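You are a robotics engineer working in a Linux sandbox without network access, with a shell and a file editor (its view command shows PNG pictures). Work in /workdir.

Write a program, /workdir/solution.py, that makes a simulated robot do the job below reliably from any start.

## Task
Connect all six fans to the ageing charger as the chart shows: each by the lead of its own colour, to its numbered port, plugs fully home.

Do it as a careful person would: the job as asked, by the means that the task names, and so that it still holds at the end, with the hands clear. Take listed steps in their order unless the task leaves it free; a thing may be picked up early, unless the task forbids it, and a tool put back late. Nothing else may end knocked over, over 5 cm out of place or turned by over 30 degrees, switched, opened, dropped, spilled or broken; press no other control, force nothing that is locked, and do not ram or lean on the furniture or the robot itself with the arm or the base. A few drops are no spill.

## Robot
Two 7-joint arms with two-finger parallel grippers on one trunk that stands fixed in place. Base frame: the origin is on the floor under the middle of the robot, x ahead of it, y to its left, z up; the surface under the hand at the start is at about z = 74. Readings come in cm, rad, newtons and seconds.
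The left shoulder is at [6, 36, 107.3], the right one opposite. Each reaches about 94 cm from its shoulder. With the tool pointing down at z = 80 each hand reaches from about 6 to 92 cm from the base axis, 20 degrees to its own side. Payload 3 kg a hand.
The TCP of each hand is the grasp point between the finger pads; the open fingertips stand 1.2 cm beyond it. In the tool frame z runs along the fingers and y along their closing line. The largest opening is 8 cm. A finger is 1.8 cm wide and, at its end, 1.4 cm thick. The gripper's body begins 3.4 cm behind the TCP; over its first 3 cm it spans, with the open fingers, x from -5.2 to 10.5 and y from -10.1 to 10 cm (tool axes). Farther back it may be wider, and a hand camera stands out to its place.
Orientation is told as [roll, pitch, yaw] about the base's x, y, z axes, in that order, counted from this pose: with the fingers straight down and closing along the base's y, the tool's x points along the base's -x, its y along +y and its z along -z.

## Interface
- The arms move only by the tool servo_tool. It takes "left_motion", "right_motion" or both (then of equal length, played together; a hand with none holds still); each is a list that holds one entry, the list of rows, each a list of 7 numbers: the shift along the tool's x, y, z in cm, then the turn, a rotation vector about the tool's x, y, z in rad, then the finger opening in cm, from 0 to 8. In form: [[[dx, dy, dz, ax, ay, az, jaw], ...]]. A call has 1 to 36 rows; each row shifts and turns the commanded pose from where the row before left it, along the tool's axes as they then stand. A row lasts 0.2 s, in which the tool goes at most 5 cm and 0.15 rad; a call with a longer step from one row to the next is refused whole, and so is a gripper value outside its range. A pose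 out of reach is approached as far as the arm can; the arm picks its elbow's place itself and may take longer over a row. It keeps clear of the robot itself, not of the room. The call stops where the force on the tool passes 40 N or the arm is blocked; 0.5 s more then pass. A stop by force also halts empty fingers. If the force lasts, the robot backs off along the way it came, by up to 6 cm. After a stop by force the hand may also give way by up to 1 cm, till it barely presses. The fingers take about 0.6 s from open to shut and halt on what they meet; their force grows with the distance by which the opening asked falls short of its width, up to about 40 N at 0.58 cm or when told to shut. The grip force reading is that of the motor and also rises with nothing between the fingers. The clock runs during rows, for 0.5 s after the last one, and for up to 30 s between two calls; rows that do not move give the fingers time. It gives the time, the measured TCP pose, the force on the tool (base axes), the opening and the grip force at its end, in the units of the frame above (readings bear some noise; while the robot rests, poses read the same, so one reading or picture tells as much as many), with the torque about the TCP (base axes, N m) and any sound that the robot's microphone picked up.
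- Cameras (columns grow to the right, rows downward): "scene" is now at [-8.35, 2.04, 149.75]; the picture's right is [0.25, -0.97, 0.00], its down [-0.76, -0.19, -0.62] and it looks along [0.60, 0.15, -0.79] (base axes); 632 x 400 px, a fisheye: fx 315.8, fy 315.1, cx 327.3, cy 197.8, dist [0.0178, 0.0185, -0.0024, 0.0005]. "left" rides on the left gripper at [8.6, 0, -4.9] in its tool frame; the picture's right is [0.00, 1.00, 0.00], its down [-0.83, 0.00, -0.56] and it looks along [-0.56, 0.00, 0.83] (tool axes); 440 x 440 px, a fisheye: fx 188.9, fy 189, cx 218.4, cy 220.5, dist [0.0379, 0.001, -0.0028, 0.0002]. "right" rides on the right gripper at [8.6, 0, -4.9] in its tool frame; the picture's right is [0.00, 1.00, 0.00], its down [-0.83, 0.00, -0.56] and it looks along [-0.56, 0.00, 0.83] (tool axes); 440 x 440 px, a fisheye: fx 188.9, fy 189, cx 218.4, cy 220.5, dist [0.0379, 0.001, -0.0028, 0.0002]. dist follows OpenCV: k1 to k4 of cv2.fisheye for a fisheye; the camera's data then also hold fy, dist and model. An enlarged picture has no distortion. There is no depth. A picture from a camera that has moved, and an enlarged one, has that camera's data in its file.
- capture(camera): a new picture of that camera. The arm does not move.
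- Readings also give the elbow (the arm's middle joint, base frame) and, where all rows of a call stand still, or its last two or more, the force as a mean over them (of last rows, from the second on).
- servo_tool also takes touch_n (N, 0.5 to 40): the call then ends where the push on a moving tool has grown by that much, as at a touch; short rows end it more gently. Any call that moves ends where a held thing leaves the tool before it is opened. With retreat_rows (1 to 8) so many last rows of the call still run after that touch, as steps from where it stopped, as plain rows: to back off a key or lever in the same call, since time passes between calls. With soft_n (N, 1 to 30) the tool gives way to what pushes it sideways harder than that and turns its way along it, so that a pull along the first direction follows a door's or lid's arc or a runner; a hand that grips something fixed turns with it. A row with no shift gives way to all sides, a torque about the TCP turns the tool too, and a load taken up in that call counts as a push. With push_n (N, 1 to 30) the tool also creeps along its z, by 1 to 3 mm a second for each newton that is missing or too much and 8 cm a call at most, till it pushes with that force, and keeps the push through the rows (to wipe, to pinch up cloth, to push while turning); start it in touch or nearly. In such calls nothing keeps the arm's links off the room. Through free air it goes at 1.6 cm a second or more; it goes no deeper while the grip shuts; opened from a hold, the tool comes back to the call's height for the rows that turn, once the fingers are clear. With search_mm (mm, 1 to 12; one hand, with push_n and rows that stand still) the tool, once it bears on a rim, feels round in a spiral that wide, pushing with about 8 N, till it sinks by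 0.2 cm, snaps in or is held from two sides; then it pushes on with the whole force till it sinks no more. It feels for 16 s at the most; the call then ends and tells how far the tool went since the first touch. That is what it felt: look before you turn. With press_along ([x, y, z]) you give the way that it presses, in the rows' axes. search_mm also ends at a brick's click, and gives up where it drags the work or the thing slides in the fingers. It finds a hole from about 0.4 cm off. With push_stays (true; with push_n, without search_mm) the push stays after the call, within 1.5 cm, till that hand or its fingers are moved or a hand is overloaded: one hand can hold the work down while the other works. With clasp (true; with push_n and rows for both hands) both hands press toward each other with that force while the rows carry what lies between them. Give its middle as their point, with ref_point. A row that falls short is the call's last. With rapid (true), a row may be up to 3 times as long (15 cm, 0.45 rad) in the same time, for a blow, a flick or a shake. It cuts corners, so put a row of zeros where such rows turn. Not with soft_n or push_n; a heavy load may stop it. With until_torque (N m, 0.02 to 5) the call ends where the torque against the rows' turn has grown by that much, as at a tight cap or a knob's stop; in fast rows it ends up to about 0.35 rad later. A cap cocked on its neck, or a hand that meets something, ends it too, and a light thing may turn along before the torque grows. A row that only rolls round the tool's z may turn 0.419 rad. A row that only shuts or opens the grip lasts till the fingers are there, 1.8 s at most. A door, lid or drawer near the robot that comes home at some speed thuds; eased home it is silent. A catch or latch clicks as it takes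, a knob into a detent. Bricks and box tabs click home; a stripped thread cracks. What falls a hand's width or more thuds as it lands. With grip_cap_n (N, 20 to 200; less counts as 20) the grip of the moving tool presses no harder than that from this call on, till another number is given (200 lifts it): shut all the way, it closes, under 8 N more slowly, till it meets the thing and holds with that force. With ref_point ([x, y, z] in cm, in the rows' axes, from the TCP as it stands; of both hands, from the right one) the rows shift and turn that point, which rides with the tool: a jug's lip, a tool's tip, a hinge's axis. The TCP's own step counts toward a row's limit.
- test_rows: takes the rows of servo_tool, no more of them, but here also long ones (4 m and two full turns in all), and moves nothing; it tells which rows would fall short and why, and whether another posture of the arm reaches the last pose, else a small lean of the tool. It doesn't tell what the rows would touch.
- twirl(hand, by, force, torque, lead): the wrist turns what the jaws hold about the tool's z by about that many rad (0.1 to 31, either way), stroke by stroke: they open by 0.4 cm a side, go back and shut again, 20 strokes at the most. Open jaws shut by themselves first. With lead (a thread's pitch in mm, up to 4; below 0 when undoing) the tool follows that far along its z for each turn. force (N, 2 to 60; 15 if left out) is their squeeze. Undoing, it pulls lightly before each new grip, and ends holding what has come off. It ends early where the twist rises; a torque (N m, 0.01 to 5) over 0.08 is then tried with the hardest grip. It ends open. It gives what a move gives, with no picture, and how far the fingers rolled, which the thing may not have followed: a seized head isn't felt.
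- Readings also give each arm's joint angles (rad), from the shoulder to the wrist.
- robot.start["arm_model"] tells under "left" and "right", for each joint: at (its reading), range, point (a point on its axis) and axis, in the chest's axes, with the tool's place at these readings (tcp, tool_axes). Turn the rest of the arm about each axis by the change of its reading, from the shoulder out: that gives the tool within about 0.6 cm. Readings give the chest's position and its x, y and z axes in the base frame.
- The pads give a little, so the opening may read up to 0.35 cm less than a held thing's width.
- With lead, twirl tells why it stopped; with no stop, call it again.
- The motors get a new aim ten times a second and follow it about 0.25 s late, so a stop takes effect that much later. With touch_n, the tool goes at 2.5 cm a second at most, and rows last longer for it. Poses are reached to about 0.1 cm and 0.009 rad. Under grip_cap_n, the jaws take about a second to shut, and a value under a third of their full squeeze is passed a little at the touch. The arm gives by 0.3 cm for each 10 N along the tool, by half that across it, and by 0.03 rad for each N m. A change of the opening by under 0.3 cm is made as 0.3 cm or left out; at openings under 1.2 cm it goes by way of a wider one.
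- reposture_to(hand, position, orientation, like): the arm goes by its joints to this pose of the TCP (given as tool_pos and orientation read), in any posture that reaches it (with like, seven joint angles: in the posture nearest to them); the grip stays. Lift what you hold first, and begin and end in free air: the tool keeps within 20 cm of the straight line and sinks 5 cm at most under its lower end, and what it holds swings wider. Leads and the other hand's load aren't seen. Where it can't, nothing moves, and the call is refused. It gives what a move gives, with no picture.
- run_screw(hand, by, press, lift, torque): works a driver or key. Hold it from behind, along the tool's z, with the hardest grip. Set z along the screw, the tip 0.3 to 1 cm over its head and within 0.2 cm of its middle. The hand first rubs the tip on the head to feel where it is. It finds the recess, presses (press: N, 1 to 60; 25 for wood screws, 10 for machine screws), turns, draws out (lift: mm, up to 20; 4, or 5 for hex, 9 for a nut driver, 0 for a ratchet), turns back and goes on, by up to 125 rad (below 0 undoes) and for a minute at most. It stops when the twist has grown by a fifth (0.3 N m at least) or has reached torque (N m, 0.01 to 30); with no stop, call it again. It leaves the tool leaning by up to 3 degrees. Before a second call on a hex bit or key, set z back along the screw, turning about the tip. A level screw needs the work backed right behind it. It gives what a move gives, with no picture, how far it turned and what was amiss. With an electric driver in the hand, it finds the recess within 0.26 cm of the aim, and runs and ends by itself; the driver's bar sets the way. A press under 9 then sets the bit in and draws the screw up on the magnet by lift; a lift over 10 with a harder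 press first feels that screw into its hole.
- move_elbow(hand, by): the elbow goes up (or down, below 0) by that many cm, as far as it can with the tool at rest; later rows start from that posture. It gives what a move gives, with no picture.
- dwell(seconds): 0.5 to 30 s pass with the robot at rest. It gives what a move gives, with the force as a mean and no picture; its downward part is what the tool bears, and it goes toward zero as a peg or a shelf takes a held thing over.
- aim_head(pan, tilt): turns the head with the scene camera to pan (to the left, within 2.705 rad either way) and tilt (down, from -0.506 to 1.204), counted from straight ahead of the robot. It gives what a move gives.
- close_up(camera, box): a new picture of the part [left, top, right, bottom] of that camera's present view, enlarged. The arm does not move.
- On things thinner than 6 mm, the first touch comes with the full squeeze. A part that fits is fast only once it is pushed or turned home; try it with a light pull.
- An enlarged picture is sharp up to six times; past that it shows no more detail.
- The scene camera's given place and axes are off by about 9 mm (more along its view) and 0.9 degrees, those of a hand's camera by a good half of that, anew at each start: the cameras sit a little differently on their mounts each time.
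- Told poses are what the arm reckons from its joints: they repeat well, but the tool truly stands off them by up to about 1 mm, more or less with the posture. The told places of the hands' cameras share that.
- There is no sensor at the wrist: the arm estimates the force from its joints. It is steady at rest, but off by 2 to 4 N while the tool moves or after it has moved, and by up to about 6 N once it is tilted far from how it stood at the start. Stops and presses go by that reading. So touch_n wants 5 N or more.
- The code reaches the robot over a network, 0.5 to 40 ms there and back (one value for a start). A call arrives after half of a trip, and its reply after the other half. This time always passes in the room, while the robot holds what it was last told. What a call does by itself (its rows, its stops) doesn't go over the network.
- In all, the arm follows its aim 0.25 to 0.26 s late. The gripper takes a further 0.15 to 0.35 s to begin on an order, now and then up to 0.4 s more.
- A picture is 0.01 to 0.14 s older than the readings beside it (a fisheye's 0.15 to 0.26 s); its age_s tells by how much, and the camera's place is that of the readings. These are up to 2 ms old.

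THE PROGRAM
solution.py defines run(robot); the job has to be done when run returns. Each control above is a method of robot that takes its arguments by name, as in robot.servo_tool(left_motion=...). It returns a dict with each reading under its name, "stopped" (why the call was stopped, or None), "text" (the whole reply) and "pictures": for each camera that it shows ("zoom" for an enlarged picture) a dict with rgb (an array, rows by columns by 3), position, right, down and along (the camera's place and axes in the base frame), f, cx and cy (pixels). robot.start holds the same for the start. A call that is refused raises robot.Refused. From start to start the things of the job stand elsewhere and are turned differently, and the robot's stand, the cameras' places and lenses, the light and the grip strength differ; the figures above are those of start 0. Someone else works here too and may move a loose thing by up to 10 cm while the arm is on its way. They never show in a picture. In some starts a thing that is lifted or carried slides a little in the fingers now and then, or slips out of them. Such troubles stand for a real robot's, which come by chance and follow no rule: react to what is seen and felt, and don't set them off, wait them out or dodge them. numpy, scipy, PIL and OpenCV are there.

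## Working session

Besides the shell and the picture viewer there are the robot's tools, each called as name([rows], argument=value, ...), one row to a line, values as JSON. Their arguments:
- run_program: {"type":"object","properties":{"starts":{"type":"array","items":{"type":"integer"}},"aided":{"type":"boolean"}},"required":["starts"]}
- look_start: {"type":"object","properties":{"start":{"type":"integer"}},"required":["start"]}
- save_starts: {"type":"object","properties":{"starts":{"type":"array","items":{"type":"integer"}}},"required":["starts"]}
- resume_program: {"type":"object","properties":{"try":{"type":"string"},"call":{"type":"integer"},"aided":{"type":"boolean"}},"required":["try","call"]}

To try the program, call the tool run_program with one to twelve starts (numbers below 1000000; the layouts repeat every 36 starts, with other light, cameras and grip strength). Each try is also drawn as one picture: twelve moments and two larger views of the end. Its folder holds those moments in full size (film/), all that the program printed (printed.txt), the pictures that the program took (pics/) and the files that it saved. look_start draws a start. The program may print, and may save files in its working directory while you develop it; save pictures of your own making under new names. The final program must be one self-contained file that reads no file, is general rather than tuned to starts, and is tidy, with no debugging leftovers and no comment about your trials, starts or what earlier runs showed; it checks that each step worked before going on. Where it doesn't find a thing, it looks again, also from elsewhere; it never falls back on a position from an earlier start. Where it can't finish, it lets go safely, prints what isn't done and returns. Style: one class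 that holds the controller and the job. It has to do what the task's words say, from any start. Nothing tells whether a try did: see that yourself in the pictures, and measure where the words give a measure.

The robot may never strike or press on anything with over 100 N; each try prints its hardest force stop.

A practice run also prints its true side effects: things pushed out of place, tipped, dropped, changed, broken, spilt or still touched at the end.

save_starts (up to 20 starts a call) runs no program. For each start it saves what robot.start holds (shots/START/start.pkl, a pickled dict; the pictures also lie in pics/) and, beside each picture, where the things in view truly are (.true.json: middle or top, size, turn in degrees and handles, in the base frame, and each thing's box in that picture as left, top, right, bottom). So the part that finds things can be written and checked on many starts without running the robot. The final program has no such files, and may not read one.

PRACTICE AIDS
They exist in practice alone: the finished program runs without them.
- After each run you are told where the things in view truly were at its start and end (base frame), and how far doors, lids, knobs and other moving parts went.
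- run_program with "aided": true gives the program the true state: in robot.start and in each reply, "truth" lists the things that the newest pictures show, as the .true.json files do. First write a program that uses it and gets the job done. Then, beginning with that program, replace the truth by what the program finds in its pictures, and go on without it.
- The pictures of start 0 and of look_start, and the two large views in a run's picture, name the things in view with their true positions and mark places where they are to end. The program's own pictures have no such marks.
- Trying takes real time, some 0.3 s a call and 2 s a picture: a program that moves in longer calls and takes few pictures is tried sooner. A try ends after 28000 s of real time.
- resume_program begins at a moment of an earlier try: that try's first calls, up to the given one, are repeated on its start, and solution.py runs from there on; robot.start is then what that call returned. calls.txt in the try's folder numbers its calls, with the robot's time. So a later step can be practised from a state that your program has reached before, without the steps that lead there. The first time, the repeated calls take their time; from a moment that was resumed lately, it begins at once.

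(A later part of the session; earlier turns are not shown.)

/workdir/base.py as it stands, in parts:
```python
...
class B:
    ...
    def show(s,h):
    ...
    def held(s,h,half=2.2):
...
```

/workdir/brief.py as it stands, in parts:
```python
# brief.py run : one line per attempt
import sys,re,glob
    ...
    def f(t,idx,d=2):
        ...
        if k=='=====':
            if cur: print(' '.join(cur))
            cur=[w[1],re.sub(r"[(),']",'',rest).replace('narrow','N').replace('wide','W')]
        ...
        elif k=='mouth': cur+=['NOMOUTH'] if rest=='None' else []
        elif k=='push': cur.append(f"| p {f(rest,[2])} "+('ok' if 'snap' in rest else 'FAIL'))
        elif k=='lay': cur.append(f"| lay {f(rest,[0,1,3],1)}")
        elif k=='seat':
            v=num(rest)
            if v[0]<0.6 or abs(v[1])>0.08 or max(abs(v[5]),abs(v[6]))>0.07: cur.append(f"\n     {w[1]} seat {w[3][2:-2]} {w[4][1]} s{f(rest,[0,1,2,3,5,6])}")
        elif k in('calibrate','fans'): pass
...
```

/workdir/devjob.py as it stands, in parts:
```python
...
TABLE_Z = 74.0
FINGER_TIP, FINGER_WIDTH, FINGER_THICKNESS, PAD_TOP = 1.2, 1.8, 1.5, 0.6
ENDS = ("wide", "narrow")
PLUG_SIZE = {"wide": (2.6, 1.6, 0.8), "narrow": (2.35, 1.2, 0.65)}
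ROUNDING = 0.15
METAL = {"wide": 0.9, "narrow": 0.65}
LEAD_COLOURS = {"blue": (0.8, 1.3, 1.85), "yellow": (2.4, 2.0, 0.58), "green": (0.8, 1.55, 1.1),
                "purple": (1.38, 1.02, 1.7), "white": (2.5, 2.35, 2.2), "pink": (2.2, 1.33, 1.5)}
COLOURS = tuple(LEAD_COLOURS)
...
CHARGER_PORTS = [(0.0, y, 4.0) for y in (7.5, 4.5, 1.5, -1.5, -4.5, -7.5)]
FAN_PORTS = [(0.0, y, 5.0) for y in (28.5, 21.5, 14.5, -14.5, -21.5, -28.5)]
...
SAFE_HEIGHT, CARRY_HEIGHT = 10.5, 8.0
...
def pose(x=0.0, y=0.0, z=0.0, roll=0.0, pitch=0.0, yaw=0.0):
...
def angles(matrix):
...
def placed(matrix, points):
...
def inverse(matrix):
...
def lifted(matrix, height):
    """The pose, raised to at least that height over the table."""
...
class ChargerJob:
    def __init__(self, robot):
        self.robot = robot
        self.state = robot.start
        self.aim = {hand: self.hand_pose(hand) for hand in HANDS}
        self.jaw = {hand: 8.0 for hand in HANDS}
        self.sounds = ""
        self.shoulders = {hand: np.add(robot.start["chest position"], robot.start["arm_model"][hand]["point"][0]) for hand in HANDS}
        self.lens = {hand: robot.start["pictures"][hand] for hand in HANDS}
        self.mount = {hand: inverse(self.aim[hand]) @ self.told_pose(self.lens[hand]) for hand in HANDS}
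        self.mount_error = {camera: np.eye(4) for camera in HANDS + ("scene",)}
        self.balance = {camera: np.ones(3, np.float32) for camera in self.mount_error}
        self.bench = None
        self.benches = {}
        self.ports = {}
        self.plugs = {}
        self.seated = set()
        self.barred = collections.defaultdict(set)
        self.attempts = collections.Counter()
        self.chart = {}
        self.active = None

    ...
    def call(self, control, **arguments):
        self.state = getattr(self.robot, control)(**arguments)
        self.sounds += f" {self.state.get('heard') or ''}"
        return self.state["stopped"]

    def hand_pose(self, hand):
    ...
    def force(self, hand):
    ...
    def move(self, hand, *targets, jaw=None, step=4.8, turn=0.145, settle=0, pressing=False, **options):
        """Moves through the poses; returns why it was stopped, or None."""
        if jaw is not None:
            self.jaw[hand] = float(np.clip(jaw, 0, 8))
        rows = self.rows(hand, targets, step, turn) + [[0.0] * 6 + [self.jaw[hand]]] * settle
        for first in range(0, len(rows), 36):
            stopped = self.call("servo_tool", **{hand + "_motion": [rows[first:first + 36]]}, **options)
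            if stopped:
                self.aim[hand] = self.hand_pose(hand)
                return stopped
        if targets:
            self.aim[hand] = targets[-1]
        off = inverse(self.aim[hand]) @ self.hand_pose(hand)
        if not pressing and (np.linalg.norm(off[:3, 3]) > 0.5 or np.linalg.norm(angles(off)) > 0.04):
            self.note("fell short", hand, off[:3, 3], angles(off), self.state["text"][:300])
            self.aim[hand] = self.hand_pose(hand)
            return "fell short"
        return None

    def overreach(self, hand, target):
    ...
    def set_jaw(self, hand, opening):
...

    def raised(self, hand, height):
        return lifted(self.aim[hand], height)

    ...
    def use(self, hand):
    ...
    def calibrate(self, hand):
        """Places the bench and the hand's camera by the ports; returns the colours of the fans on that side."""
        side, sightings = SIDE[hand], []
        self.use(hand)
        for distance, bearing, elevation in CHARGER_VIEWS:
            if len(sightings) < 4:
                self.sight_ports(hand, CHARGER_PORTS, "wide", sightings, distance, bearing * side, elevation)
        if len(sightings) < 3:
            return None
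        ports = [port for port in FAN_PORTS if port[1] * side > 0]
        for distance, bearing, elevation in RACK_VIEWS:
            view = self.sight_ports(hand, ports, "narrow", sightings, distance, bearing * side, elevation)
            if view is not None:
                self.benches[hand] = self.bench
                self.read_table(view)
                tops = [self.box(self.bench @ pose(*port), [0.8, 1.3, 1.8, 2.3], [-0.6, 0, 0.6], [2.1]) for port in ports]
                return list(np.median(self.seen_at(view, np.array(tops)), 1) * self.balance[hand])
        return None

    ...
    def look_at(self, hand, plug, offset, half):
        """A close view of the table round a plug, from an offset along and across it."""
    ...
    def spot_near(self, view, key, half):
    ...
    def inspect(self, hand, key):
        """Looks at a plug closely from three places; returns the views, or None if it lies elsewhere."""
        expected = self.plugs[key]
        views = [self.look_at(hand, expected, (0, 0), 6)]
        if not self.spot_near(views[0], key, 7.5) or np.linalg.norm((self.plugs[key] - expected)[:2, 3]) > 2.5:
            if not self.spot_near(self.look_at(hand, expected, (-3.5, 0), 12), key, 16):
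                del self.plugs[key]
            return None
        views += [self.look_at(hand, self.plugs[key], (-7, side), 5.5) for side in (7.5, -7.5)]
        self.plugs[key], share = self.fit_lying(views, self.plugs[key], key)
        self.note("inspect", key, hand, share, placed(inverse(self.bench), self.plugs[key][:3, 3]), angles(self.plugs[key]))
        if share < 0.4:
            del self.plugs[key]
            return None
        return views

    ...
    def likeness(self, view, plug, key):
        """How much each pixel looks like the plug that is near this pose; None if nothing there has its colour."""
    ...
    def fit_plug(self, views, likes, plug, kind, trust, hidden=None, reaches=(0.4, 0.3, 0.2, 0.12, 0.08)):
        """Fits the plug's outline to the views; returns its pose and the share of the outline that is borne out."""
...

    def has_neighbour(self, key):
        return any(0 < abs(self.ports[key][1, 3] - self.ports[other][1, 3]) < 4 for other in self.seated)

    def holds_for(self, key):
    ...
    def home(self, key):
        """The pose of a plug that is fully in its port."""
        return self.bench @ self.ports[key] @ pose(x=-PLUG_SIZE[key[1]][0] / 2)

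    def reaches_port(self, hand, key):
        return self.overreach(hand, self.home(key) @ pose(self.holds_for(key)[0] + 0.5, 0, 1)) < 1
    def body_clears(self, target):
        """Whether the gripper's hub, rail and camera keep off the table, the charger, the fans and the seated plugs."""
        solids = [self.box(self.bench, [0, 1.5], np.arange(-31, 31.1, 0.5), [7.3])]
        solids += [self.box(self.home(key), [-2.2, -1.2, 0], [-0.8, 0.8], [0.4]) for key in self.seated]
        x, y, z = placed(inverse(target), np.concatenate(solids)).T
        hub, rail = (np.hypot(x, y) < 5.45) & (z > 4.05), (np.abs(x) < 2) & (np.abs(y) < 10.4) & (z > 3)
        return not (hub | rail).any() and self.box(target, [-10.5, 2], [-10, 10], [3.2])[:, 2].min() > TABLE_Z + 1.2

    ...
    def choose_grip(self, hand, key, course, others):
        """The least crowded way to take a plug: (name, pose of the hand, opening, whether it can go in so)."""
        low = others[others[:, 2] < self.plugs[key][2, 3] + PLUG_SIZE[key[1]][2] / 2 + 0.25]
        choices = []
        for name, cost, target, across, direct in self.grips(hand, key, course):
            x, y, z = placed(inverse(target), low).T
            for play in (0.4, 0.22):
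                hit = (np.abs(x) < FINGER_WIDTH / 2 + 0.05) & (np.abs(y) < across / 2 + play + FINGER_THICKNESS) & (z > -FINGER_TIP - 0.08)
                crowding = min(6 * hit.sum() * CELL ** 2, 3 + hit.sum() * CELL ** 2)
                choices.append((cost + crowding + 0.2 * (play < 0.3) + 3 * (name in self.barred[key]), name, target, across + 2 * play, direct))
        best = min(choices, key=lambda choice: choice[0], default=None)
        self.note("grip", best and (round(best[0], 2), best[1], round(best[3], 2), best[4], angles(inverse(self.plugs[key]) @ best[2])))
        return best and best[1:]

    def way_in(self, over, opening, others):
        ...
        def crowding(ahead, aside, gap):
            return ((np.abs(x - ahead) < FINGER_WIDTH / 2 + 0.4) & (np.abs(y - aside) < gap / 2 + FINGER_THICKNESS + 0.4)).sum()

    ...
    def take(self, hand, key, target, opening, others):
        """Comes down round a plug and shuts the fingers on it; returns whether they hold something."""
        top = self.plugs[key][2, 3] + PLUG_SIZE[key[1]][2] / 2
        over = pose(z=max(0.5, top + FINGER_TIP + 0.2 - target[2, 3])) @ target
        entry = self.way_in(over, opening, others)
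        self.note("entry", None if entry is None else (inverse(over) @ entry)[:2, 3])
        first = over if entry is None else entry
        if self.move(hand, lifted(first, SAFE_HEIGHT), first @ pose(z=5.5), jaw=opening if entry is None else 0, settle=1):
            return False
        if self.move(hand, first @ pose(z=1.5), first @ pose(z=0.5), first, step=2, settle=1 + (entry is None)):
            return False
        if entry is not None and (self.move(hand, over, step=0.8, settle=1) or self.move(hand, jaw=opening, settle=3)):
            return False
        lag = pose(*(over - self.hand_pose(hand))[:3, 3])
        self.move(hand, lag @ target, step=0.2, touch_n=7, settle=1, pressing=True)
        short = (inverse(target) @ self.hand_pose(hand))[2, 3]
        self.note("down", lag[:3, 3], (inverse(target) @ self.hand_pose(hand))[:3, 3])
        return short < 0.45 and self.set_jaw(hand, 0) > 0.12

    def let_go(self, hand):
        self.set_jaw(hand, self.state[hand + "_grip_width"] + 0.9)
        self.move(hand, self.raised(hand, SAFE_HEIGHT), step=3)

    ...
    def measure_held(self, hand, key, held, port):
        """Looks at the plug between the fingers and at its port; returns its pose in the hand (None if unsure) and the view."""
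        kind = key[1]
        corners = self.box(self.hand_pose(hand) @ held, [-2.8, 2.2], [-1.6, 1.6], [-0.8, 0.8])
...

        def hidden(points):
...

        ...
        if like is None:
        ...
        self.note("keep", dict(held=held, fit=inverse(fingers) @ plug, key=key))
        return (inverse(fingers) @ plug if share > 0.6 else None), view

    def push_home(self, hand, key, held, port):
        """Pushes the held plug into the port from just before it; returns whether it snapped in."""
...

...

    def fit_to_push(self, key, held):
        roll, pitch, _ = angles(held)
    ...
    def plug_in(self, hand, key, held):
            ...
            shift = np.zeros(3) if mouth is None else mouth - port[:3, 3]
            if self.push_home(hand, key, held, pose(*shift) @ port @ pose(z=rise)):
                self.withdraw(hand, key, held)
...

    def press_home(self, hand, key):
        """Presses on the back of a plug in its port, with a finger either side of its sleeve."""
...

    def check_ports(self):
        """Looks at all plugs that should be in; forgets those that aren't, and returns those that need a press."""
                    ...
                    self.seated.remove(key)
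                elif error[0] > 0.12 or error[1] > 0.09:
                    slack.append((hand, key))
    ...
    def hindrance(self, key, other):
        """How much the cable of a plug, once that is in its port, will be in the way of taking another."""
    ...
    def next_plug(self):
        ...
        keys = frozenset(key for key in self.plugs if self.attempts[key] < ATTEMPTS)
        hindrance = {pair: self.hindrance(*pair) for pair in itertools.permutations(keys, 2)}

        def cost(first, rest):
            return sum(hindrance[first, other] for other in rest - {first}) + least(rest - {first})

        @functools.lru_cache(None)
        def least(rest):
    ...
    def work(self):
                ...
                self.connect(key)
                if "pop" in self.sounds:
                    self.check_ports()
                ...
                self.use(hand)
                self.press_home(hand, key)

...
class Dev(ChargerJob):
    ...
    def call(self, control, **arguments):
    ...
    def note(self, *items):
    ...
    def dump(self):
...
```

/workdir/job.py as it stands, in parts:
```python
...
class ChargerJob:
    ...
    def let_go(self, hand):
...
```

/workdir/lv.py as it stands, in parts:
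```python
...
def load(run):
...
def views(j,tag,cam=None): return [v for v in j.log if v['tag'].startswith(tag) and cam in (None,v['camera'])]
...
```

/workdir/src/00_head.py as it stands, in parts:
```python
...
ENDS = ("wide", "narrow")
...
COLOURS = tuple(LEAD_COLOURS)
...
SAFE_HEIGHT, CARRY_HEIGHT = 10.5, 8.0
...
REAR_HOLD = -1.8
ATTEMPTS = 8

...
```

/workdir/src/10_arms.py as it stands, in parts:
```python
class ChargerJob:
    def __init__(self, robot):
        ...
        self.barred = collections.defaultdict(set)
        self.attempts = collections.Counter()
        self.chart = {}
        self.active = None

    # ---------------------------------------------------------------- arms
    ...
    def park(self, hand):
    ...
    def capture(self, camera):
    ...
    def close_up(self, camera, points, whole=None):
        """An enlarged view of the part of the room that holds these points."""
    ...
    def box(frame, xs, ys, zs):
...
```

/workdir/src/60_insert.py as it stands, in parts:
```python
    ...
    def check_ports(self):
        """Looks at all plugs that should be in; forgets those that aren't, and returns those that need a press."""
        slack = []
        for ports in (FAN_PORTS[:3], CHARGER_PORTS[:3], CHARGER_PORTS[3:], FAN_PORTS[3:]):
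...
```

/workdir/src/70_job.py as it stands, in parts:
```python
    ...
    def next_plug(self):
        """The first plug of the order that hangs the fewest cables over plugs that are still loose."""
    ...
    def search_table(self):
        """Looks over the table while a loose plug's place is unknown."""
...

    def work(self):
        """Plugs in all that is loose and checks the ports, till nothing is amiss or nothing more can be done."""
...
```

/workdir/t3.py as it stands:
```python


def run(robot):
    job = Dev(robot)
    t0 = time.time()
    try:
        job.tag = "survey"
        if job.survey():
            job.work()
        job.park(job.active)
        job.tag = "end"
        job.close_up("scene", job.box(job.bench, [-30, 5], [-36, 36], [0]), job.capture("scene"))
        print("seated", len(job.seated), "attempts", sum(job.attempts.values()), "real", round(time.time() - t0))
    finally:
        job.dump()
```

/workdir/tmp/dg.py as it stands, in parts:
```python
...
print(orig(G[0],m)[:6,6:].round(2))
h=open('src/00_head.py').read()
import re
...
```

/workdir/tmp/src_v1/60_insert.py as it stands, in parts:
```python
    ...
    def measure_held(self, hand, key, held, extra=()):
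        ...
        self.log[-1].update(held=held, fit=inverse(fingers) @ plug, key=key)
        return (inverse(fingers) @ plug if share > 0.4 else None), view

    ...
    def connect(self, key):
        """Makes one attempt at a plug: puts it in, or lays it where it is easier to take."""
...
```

View /workdir/tmp/m.png

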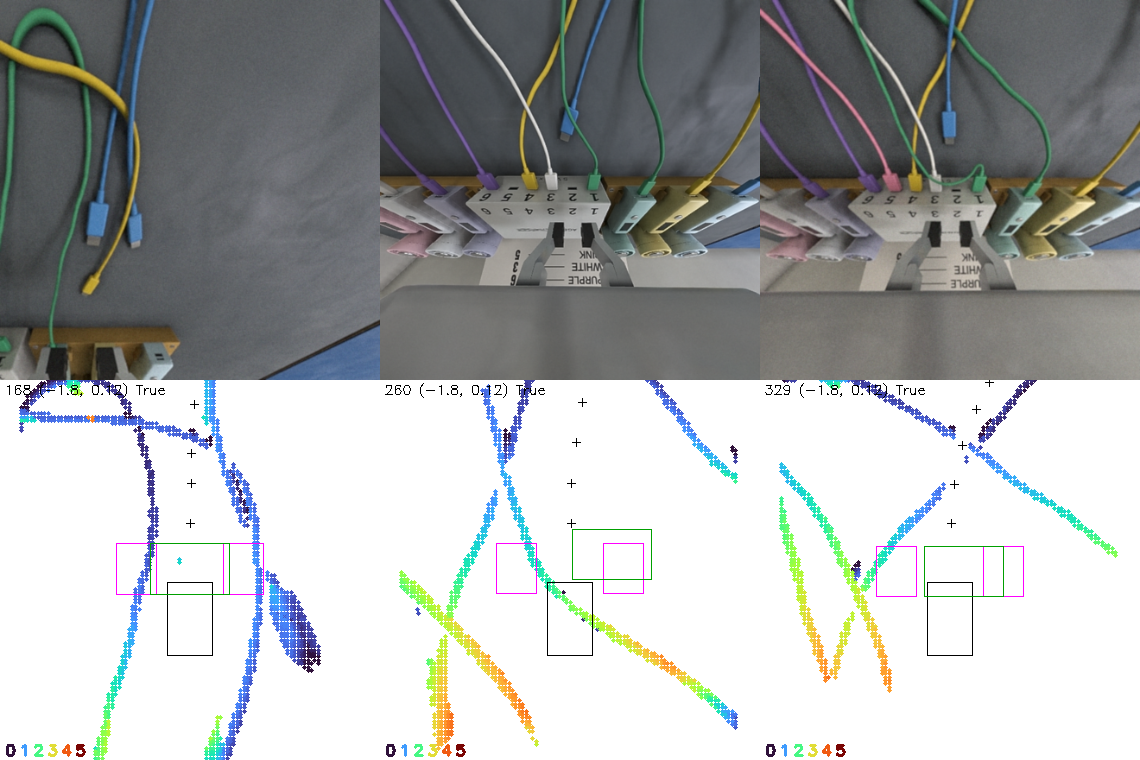

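```bash
cd /workdir && ls runs/022_start15; cat runs/022_start15/printed.txt | tail -5; cp -r src tmp/src_v2; python3 - <<'EOF'
import re
def sub(path, old, new, count=1):
    s=open(path).read()
    assert s.count(old)>=1, (path, old)
    open(path,'w').write(s.replace(old,new,count))
H='src/00_head.py'; A='src/10_arms.py'; F='src/30_find.py'; G='src/50_grasp.py'; I='src/60_insert.py'; J='src/70_job.py'
sub(H,'FINGER_TIP, FINGER_WIDTH, FINGER_THICKNESS, PAD_TOP = 1.2, 1.8, 1.5, 0.6','FINGER_TIP, FINGER_WIDTH, FINGER_THICKNESS, PAD_TOP = 1.2, 1.8, 1.65, 0.6')
sub(H,'METAL = {"wide": 0.9, "narrow": 0.65}\n','METAL = {"wide": 0.9, "narrow": 0.65}\nRECESS = {"wide": 0.0, "narrow": 0.15}\n')

# arms
sub(A,'''        off = inverse(self.aim[hand]) @ self.hand_pose(hand)
        if not pressing and (np.linalg.norm(off[:3, 3]) > 0.5 or np.linalg.norm(angles(off)) > 0.04):
            self.note("fell short", hand, off[:3, 3], angles(off), self.state["text"][:300])
            self.aim[hand] = self.hand_pose(hand)
            return "fell short"
        return None
''','''        if pressing or self.arrived(hand):
            return None
        self.call("dwell", seconds=1)
        if self.arrived(hand):
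            return None
        self.note("fell short", hand, (inverse(self.aim[hand]) @ self.hand_pose(hand))[:3, 3], angles(inverse(self.aim[hand]) @ self.hand_pose(hand)), self.force(hand))
        self.aim[hand] = self.hand_pose(hand)
        return "fell short"

    def arrived(self, hand):
        off = inverse(self.aim[hand]) @ self.hand_pose(hand)
        return np.linalg.norm(off[:3, 3]) < 0.5 and np.linalg.norm(angles(off)) < 0.04
''')
sub(A,'''    def raised(self, hand, height):''','''    def ease_open(self, hand, opening):
        """Opens the fingers in small steps; returns why they were stopped, or None."""
        width = self.state[hand + "_grip_width"]
        for step in np.linspace(width, opening, max(1, int((opening - width) / 0.45)) + 1)[1:]:
            if stopped := self.move(hand, jaw=step, settle=1, pressing=True):
                return stopped
        return None

    def raised(self, hand, height):''')

# find
sub(F,'''        views = [self.look_at(hand, expected, (0, 0), 6)]
        if not self.spot_near(views[0], key, 7.5) or np.linalg.norm((self.plugs[key] - expected)[:2, 3]) > 2.5:
''','''        if not self.spot_near(self.look_at(hand, expected, (-2, 0), 7), key, 7.5) or np.linalg.norm((self.plugs[key] - expected)[:2, 3]) > 2.5:
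''')
sub(F,'''        views += [self.look_at(hand, self.plugs[key], (-7, side), 5.5) for side in (7.5, -7.5)]
''','''        views = [self.look_at(hand, self.plugs[key], offset, 5.3) for offset in ((-2, 0), (-8, 7.5), (-8, -7.5))]
''')

# grasp
sub(G,'''    def has_neighbour(self, key):
        return any(0 < abs(self.ports[key][1, 3] - self.ports[other][1, 3]) < 4 for other in self.seated)
''','''    def neighbours(self, key):
        """The plugs whose ports are so near that they leave no room for a finger."""
        return {other for other, port in self.ports.items() if 0 < abs(self.ports[key][1, 3] - port[1, 3]) < 4}

    def has_neighbour(self, key):
        return bool(self.neighbours(key) & self.seated)
''')
sub(G,'pose(x=-PLUG_SIZE[key[1]][0] / 2)\n\n    def reaches_port','pose(x=RECESS[key[1]] - PLUG_SIZE[key[1]][0] / 2)\n\n    def reaches_port')
sub(G,'(np.hypot(x, y) < 5.45)','(np.hypot(x, y) < 5.6)')
sub(G,'''        choices = []
''','''        thickness, choices = FINGER_THICKNESS + 0.15 * len(self.barred[key]), []
''')
sub(G,'across / 2 + play + FINGER_THICKNESS) & (z >','across / 2 + play + thickness) & (z >')
sub(G,'gap / 2 + FINGER_THICKNESS + 0.4)','gap / 2 + FINGER_THICKNESS + 0.25)')
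sub(G,'self.move(hand, jaw=opening, settle=3)','self.ease_open(hand, opening)')
sub(G,'''        self.set_jaw(hand, self.state[hand + "_grip_width"] + 0.9)
''','''        self.ease_open(hand, self.state[hand + "_grip_width"] + 0.92)
''')

# insert
s=open(I).read()
a=s.index('    def push_home'); b=s.index('    def fit_to_push')
s=s[:a]+'''    def push_in(self, hand, key, held, port):
        """Pushes the held plug into the port from just before it; returns whether it is in far enough to stay."""
        metal = METAL[key[1]]

        def at(depth):
            return port @ pose(x=depth - metal - PLUG_SIZE[key[1]][0] / 2) @ inverse(held)

        self.move(hand, at(-0.5), step=0.8, settle=2)
        lag = pose(*(at(-0.5) - self.hand_pose(hand))[:3, 3] * [0, 1, 1])
        stopped = self.move(hand, lag @ at(-0.3), lag @ at(metal + 0.75), step=0.17, touch_n=27, settle=1, pressing=True)
        reached = (inverse(at(metal)) @ self.hand_pose(hand))[0, 3]
        self.note("push", lag[1:3, 3], (inverse(at(metal)) @ self.hand_pose(hand))[:3, 3], self.force(hand), self.state.get("heard"))
        stays = self.snapped
        if not stays and reached > -0.3 and self.has_neighbour(key):
            seen, _ = self.measure_held(hand, key, held, port)
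            stays = seen is not None and reached + seen[0, 3] - held[0, 3] > -0.32
        if not stays:
            self.move(hand, at(-2), step=0.8, settle=1, pressing=True)
        elif not stopped:
            self.move(hand, lag @ at(metal + reached + (0.03 if self.snapped else 0.2)), step=0.4, settle=1, pressing=True)
        return stays

    def withdraw(self, hand, key, held):
        """Slides the fingers off the plug in its port, presses it home if it has not snapped in yet, and rises."""
        length, width, _ = PLUG_SIZE[key[1]]
        self.set_jaw(hand, max(self.state[hand + "_grip_width"] + 0.33, width + (0.2 if self.has_neighbour(key) else 0.6)))
        if self.has_neighbour(key):
            overlap = FINGER_WIDTH / 2 + length / 2 - held[0, 3]
            self.move(hand, pose(*-self.bench[:3, 0] * (overlap + 0.6)) @ self.aim[hand], step=0.4, settle=1, pressing=True)
            if not self.snapped:
                self.press_back(hand, key)
        self.move(hand, pose(z=1.5) @ self.aim[hand], self.raised(hand, SAFE_HEIGHT), step=2.5)

'''+s[b:]
s=s.replace('share > 0.6 else None','share > 0.4 else None')
s=s.replace('''            if self.push_home(hand, key, held, pose(*shift) @ port @ pose(z=rise)):''','''            self.snapped = False
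            if self.push_in(hand, key, held, pose(*shift) @ port @ pose(z=rise)):''')
a=s.index('    def press_home'); b=s.index('    def check_ports')
s=s[:a]+'''    def behind(self, key, gap):
        """The pose of the hand with the fingers that far behind a plug in its port."""
        return self.home(key) @ pose(-PLUG_SIZE[key[1]][0] / 2 - FINGER_WIDTH / 2 - gap, 0, 0.8)

    def press_back(self, hand, key):
        """Presses on the back of a plug in its port, with a finger either side of its sleeve."""
        self.set_jaw(hand, 0.72)
        self.move(hand, self.behind(key, 0.6), self.behind(key, -0.8), step=0.2, touch_n=24, settle=1, pressing=True)
        self.note("press", key, (inverse(self.behind(key, 0)) @ self.hand_pose(hand))[:3, 3], self.force(hand), self.state.get("heard"))
        self.move(hand, self.behind(key, 0.7), step=0.6, settle=1, pressing=True)
        self.set_jaw(hand, 1.4)

    def press_home(self, hand, key):
        self.use(hand)
        before = self.behind(key, 1.0)
        self.move(hand, self.raised(hand, SAFE_HEIGHT), lifted(before, SAFE_HEIGHT), before @ pose(z=2), jaw=1.6)
        if not self.move(hand, before, step=0.5, touch_n=7, settle=1):
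            self.press_back(hand, key)
        self.move(hand, self.raised(hand, SAFE_HEIGHT), step=2.5)

    def seat_error(self, views, key):
        """How far a plug stands out of its port and how far it is askew, judged by its rear; None if it isn't there."""
        home, nose = self.home(key), [PLUG_SIZE[key[1]][0] / 2, 0, 0]
        likes = [self.likeness(view, home, key) for view in views]
        if any(like is None for like in likes):
            return None
        plug, share = self.fit_plug(views, likes, home, key[1], np.array([0.3, 0.1, 0.1, 0.05, 0.1, 0.1]),
                                    lambda points: placed(inverse(home), points)[:, 0] > 0.3)
        front = placed(inverse(home) @ plug, nose) - nose
        self.note("seat", key, share, front, angles(inverse(home) @ plug))
        if share < 0.35 or np.abs(front[1:]).max() > 0.5:
            return None
        return -front[0], np.abs(angles(inverse(home) @ plug)[1:]).max()

'''+s[b:]
s=s.replace('error[0] > 0.12 or error[1] > 0.09','error[0] > 0.14 or error[1] > 0.13')
s=s.replace('        self.sounds = ""\n','        self.popped = False\n')
open(I,'w').write(s)
sub(H,'        self.sounds = ""\n','        self.snapped = self.popped = False\n')
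sub(A,'''        self.sounds += f" {self.state.get('heard') or ''}"
''','''        self.snapped |= "snap" in str(self.state.get("heard"))
        self.popped |= "pop" in str(self.state.get("heard"))
''')
sub(J,'if "pop" in self.sounds:','if self.popped:')
sub(J,'''            return sum(hindrance[first, other] for other in rest - {first}) + least(rest - {first})
''','''            hemmed_in = len(neighbours[first] - rest) == 2
            return sum(hindrance[first, other] for other in rest - {first}) + 0.3 * hemmed_in + least(rest - {first})
''')
sub(J,'''for pair in itertools.permutations(keys, 2)}
''','''for pair in itertools.permutations(keys, 2)}
        neighbours = {key: self.neighbours(key) for key in keys}
''')
sub(J,'''                self.use(hand)
                self.press_home(hand, key)''','''                self.press_home(hand, key)''')
EOF
./build.sh t3.py; cat > tmp/g4.py <<'EOF'
# refit the seat checks of a run
from lv import *
from devjob import *
import sys
for run in sys.argv[1:]:
    if '_' not in run: run=sorted(glob.glob(f'runs/*_start{run}'))[-1][5:]
    j=load(run); out=[]
    j.note=lambda *a: out.append(f"{a[1][0][:3]}{a[1][1][0]} s{a[2]:.2f} {a[3][0]:.2f} {a[3][1]:.2f} {a[3][2]:.2f} a {a[4][1]:.2f} {a[4][2]:.2f}")
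    vs=[v for v in j.log if v['camera']!='scene'][-8:]
    for k,ports in enumerate((FAN_PORTS[:3], CHARGER_PORTS[:3], CHARGER_PORTS[3:], FAN_PORTS[3:])):
        pair=vs[2*k:2*k+2]; j.bench=pair[0]['bench']
        for key in j.ports:
            if tuple(j.ports[key][:3,3]) in ports: j.seat_error(pair,key)
    print(run); [print('  ',' | '.join(out[i:i+3])) for i in range(0,len(out),3)]
EOF
PYTHONPATH=$PYTHONPATH:. python3 tmp/g4.py 022_start0 022_start1 022_start8 022_start15
```

```text
calls.txt
film
film.png
log.pkl
notes.txt
pics
printed.txt
solution.py
seated 12 attempts 21 real 788
022_start0
   blun s1.00 -0.14 0.08 0.08 a 0.01 -0.01 | yeln s1.00 -0.12 0.08 -0.00 a 0.00 0.00 | gren s1.00 0.05 -0.00 -0.01 a 0.03 -0.02
   bluw s1.00 0.05 0.03 -0.03 a 0.02 -0.00 | grew s1.00 0.03 -0.02 0.02 a -0.05 -0.01 | whiw s1.00 0.04 0.02 -0.00 a -0.01 0.01
   yelw s1.00 -0.01 0.04 -0.01 a -0.04 -0.09 | purw s1.00 0.07 0.00 -0.08 a -0.02 -0.01 | pinw s1.00 0.07 0.01 -0.07 a 0.02 0.01
   purn s1.00 -0.08 0.05 0.13 a -0.03 -0.02 | whin s1.00 -0.07 0.07 0.04 a 0.01 -0.00 | pinn s1.00 -0.13 0.06 0.07 a -0.00 -0.01
022_start1
   blun s1.00 0.08 -0.04 0.05 a -0.03 -0.02 | yeln s1.00 0.06 -0.02 -0.04 a 0.01 0.00 | gren s1.00 0.06 0.03 -0.04 a 0.01 -0.01
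   bluw s1.00 0.06 0.04 -0.01 a 0.01 -0.00 | grew s1.00 0.03 -0.01 0.01 a -0.04 0.01 | whiw s1.00 0.04 0.05 0.04 a -0.03 0.00
   yelw s1.00 0.02 -0.01 -0.05 a -0.05 0.01 | purw s1.00 0.04 0.02 0.00 a -0.02 0.01 | pinw s1.00 0.06 0.01 -0.06 a 0.01 0.00
   purn s1.00 0.05 -0.08 0.08 a -0.04 -0.01 | whin s1.00 0.04 0.07 -0.02 a 0.00 -0.00 | pinn s1.00 0.04 0.04 0.04 a 0.00 0.00
022_start8
   blun s0.99 0.10 -0.00 -0.02 a -0.02 -0.01 | yeln s1.00 0.08 -0.01 -0.11 a 0.01 0.00 | gren s1.00 0.08 -0.02 -0.09 a 0.01 -0.01
   bluw s1.00 0.06 -0.00 0.00 a 0.02 -0.02 | grew s1.00 0.04 0.00 0.08 a -0.02 -0.03 | whiw s1.00 0.03 0.02 0.07 a -0.01 0.03
   yelw s1.00 0.05 0.01 -0.01 a 0.01 0.05 | purw s1.00 0.07 0.04 -0.03 a -0.04 -0.01 | pinw s1.00 -0.05 0.05 -0.06 a 0.01 -0.01
   purn s1.00 0.06 -0.05 0.11 a -0.03 -0.02 | whin s1.00 -0.01 0.07 0.04 a -0.00 0.00 | pinn s1.00 0.07 0.12 0.07 a 0.00 -0.00
022_start15
   blun s1.00 0.09 0.01 -0.03 a -0.02 -0.00 | yeln s1.00 -0.01 0.08 -0.08 a 0.00 -0.01 | gren s1.00 -0.01 -0.01 -0.07 a -0.05 -0.01
   bluw s1.00 0.05 0.03 0.03 a 0.03 0.00 | grew s1.00 0.00 0.03 0.07 a 0.00 -0.06 | whiw s1.00 -0.02 -0.01 0.03 a -0.02 0.08
   yelw s1.00 0.03 -0.01 -0.00 a -0.03 -0.01 | purw s1.00 -0.00 -0.01 0.01 a -0.02 0.07 | pinw s1.00 0.04 0.04 -0.12 a -0.02 -0.00
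   purn s1.00 0.08 0.07 0.05 a -0.04 -0.03 | whin s1.00 0.07 0.02 -0.03 a 0.00 -0.00 | pinn s1.00 -0.10 0.00 0.00 a 0.01 -0.00Traceback (most recent call last):
  File "<stdin>", line 150, in <module>
  File "<stdin>", line 4, in sub
AssertionError: ('src/00_head.py', '        self.sounds = ""\n')
```

```bash
cd /workdir && python3 - <<'EOF'
def sub(path, old, new, count=1):
    s=open(path).read()
    assert s.count(old)>=1, (path, old)
    open(path,'w').write(s.replace(old,new,count))
H='src/00_head.py'; A='src/10_arms.py'; J='src/70_job.py'
sub(A,'        self.sounds = ""\n','        self.snapped = self.popped = False\n')
sub(A,'''        self.sounds += f" {self.state.get('heard') or ''}"
''','''        self.snapped |= "snap" in str(self.state.get("heard"))
        self.popped |= "pop" in str(self.state.get("heard"))
''')
sub(J,'if "pop" in self.sounds:','if self.popped:')
sub(J,'''            return sum(hindrance[first, other] for other in rest - {first}) + least(rest - {first})
''','''            hemmed_in = len(neighbours[first] - rest) == 2
            return sum(hindrance[first, other] for other in rest - {first}) + 0.3 * hemmed_in + least(rest - {first})
''')
sub(J,'''for pair in itertools.permutations(keys, 2)}
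''','''for pair in itertools.permutations(keys, 2)}
        neighbours = {key: self.neighbours(key) for key in keys}
''')
sub(J,'''                self.use(hand)
                self.press_home(hand, key)''','''                self.press_home(hand, key)''')
EOF
grep -n "sounds" src/*.py; ./build.sh t3.py; python3 mv.py 022_start0 440 4 463-490
```

```text
022_start0 [466, 468, 470, 472, 475, 477, 479, 481, 483, 484] 120 120
```

View /workdir/tmp/m.png

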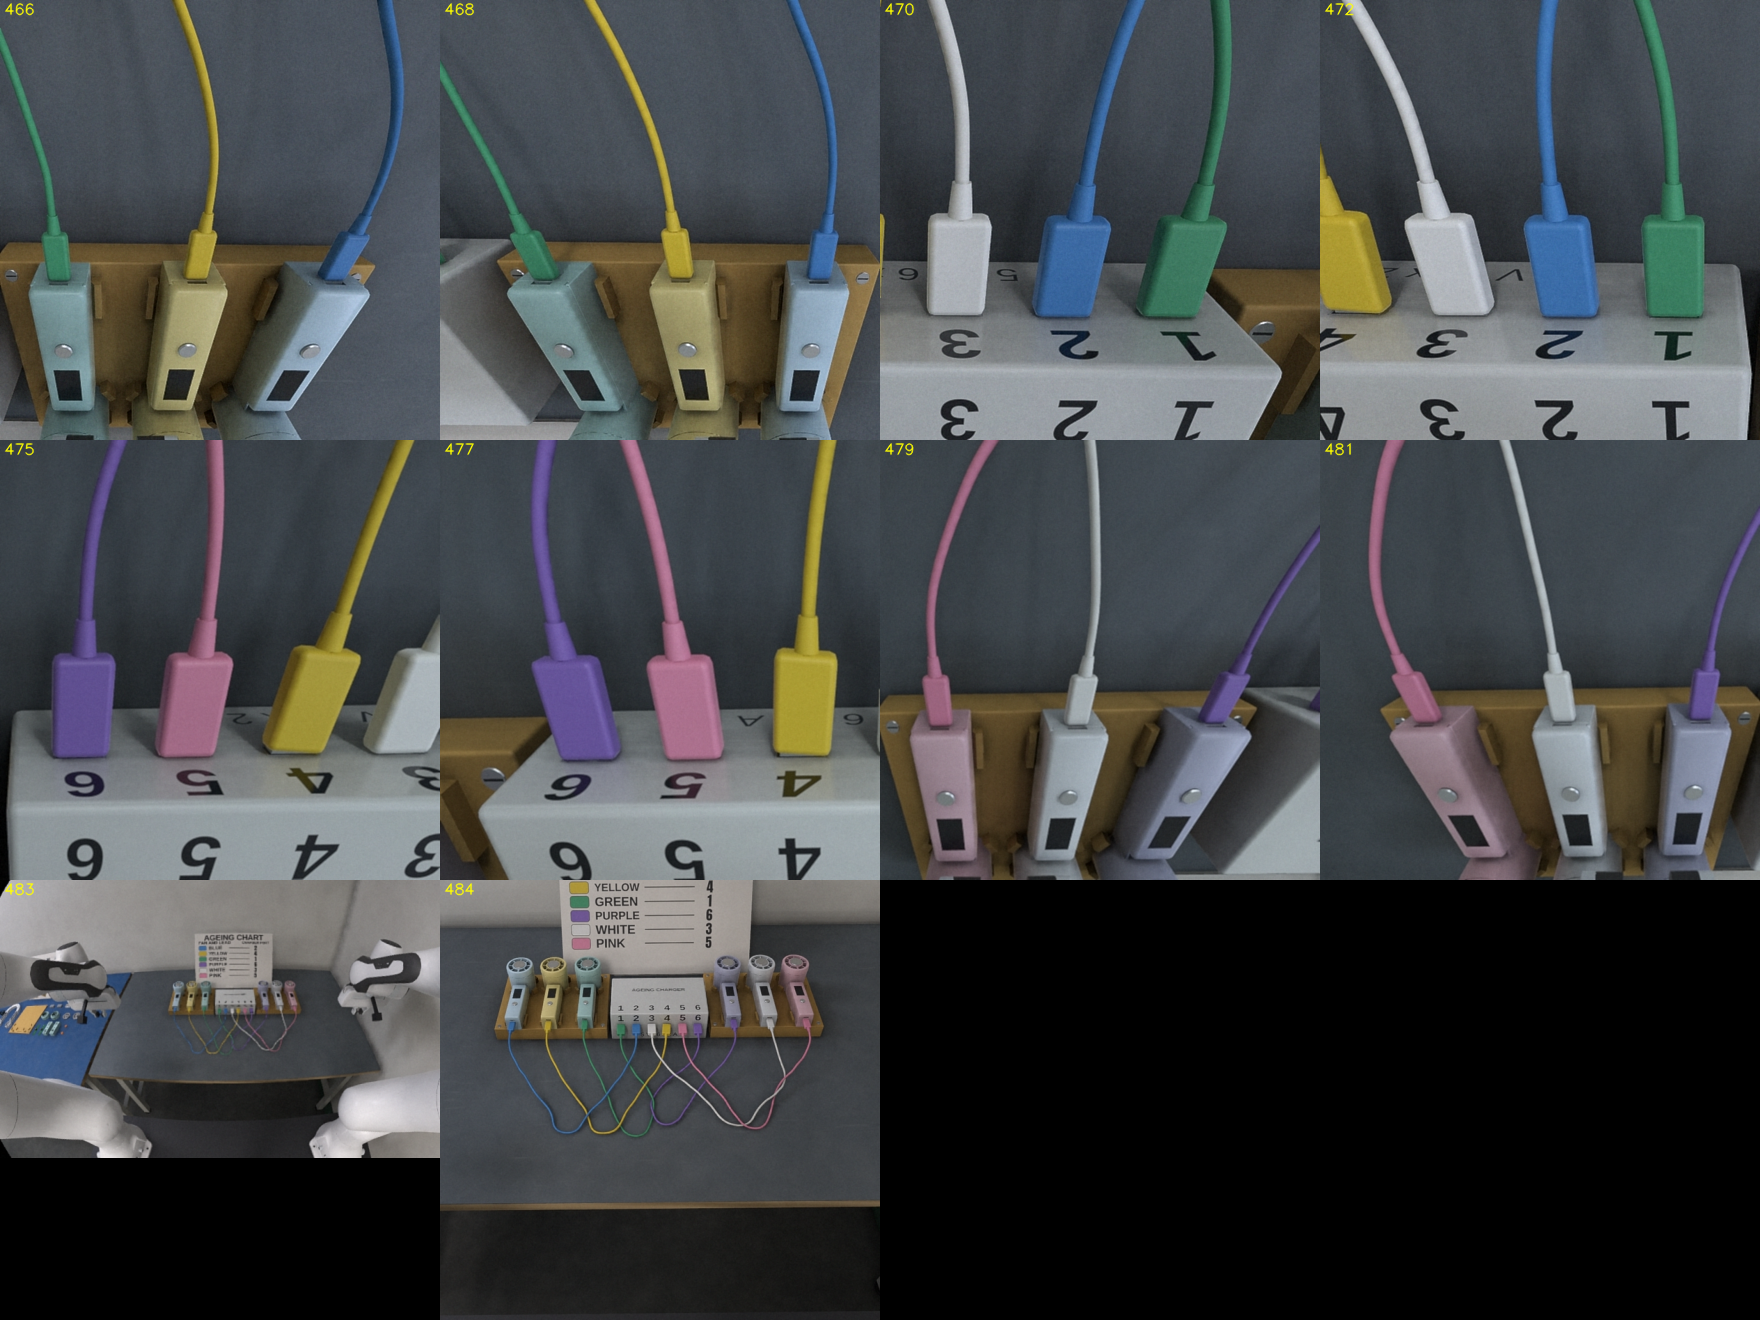

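```bash
cd /workdir && python3 - <<'EOF'
def sub(path, old, new, count=1):
    s=open(path).read()
    assert s.count(old)>=1, (path, old)
    open(path,'w').write(s.replace(old,new,count))
H='src/00_head.py'; A='src/10_arms.py'; J='src/70_job.py'; I='src/60_insert.py'
sub(A,'        self.attempts = collections.Counter()\n','        self.attempts = collections.Counter()\n        self.presses = collections.Counter()\n        self.slack = {}\n')
sub(H,'ATTEMPTS = 8','ATTEMPTS, ROUNDS = 12, 6')
sub(I,'''        self.use(hand)
        before = self.behind(key, 1.0)''','''        self.use(hand)
        self.presses[key] += 1
        before = self.behind(key, 1.0)''')
sub(I,'''forgets those that aren't, and returns those that need a press."""
        slack = []''','''forgets those that aren't, and notes those that need a press."""
        self.slack, self.popped = {}, False''')
sub(I,'''error[0] > 0.14 or error[1] > 0.13:
                    slack.append((hand, key))
        self.popped = False
        return slack
''','''error[0] > 0.14 + 0.04 * self.presses[key] or error[1] > 0.06 + 0.04 * self.presses[key]:
                    self.slack[key] = hand
''')
s=open(J).read()
s=s[:s.index('    def work(self)')]+'''    def unfinished(self):
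        return [key for key in itertools.product(COLOURS, ENDS) if key not in self.seated or key in self.slack]

    def work(self):
        """Presses home what is slack, plugs in all that is loose, and checks the ports."""
        for key, hand in self.slack.items():
            self.press_home(hand, key)
        self.search_table()
        while (key := self.next_plug()) is not None:
            self.note("=====", key)
            self.connect(key)
            if self.popped:
                self.check_ports()
            self.search_table()
        self.check_ports()

    def put_down(self, hand):
        """Leaves whatever the hand holds on the table before the bench."""
        if self.jaw[hand] == 0 and self.state[hand + "_grip_width"] > 0.12:
            x, y, _ = placed(inverse(self.bench), self.hand_pose(hand)[:3, 3])
            target = self.bench @ pose(min(x, -9), y, 1.6)
            self.move(hand, self.raised(hand, CARRY_HEIGHT), lifted(target, CARRY_HEIGHT), step=1.5)
            self.move(hand, target, step=0.5, touch_n=7)
        self.let_go(hand)

    def guarded(self, step):
        """Runs a step of the job; if that breaks off, the hand at work lets go safely."""
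        try:
            return step()
        except Exception as trouble:
            self.note("TROUBLE", __import__("traceback").format_exc())
            print(f"A step broke off: {trouble!r}")
            if self.active:
                self.put_down(self.active)
            return False

    def run(self):
        if any(self.guarded(self.survey) for _ in range(3)):
            for _ in range(ROUNDS):
                if self.unfinished():
                    self.guarded(self.work)
        if self.active:
            self.park(self.active)
        for colour, kind in self.unfinished():
            print(f"Not done: the {colour} lead is not fully home in {'the charger' if kind == 'wide' else 'its fan'}.")
        if not self.unfinished():
            print("All six fans are connected as the chart shows.")
'''
open(J,'w').write(s)
open('t3.py','w').write('''

def run(robot):
    job = Dev(robot)
    t0 = time.time()
    try:
        job.tag = "survey"
        job.run()
        job.tag = "end"
        job.close_up("scene", job.box(job.bench, [-30, 5], [-36, 36], [0]), job.capture("scene"))
        print("seated", len(job.seated), "attempts", sum(job.attempts.values()), "real", round(time.time() - t0))
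    finally:
        job.dump()
''')
sub('brief.py',"elif k=='push': cur.append(f\"| p {f(rest,[2])} \"+('ok' if 'snap' in rest else 'FAIL'))","elif k=='push': cur.append(f\"| p {f(rest,[2])} \"+('ok' if 'snap' in rest else 'FAIL'))\n        elif k=='press': cur.append(f\"[press {w[3][2:5]}{w[4][1]} {f(rest,[0])}{' snap' if 'snap' in rest else ''}]\")")
sub('brief.py',"if v[0]<0.6 or abs(v[1])>0.08 or max(abs(v[5]),abs(v[6]))>0.07:","if v[0]<0.7 or abs(v[1])>0.14 or max(abs(v[5]),abs(v[6]))>0.125:")
s=open('brief.py').read()
s=s.replace("for run in sys.argv[1:]:","ALL='-a' in sys.argv\ndef show(cur):\n    t=' '.join(cur)\n    if t and (ALL or re.search(r'FAIL|lay|\\[|seat|NOMOUTH|down',t) or not t.endswith('ok')): print(t)\nfor run in [a for a in sys.argv[1:] if a!='-a']:")
s=s.replace("if cur: print(' '.join(cur))","show(cur)").replace("    print(' '.join(cur))","    show(cur)")
open('brief.py','w').write(s)
EOF
./build.sh t3.py; python3 -c "import solution"; python3 brief.py 1 | cut -c1-200
```

```text
## 022_start1
#83 white W R s0.94 @-15.5 -5.6 0.4 rpy -0.1 0.0 -0.1 | g 2.8 -0.5 0.4 INDIRECT w1.48 | lay -17.8 -13.2 -0.3
#250 pink W R s0.99 @-10.6 -20.8 0.4 rpy -0.0 0.0 0.0 | g -0.0 -1.8 0.1 entry 0.0 0.0 w1.51 | h s1.00 1.88 -0.86 rp -0.00 -0.01 | p 0.12 ok 
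     #277 seat blue n s0.95 0.26 0.18 -0.28 0.07 0.07 
     #277 seat yellow n s1.00 0.20 -0.03 -0.08 0.03 0.01 
     #277 seat green n s0.99 0.17 -0.01 -0.07 0.03 -0.02 
     #290 seat white n s0.97 0.20 0.08 -0.07 0.01 0.00 
     #290 seat purple n s0.97 0.19 0.04 -0.10 0.02 0.03 
     #290 seat pink n s1.00 0.18 -0.01 -0.04 0.03 -0.02 [press whiw 0.03] [press grew 0.01] [press purw 0.02] [press yelw -0.01] [#318 fell short right [-0.425 -0.053 -0.3 ] [ 0. -0.002 -0.001] t: 455
     #323 seat blue n s0.96 0.27 0.21 -0.28 0.08 0.07 
     #323 seat yellow n s1.00 0.20 -0.01 -0.07 0.03 0.01 
     #323 seat green n s0.98 0.19 0.01 -0.08 0.03 -0.03 
     #336 seat white n s1.00 0.18 0.07 -0.03 0.01 0.00 
     #336 seat purple n s0.96 0.17 -0.02 -0.03 0.01 0.02 
     #336 seat pink n s1.00 0.18 0.02 0.01 0.02 -0.01
```

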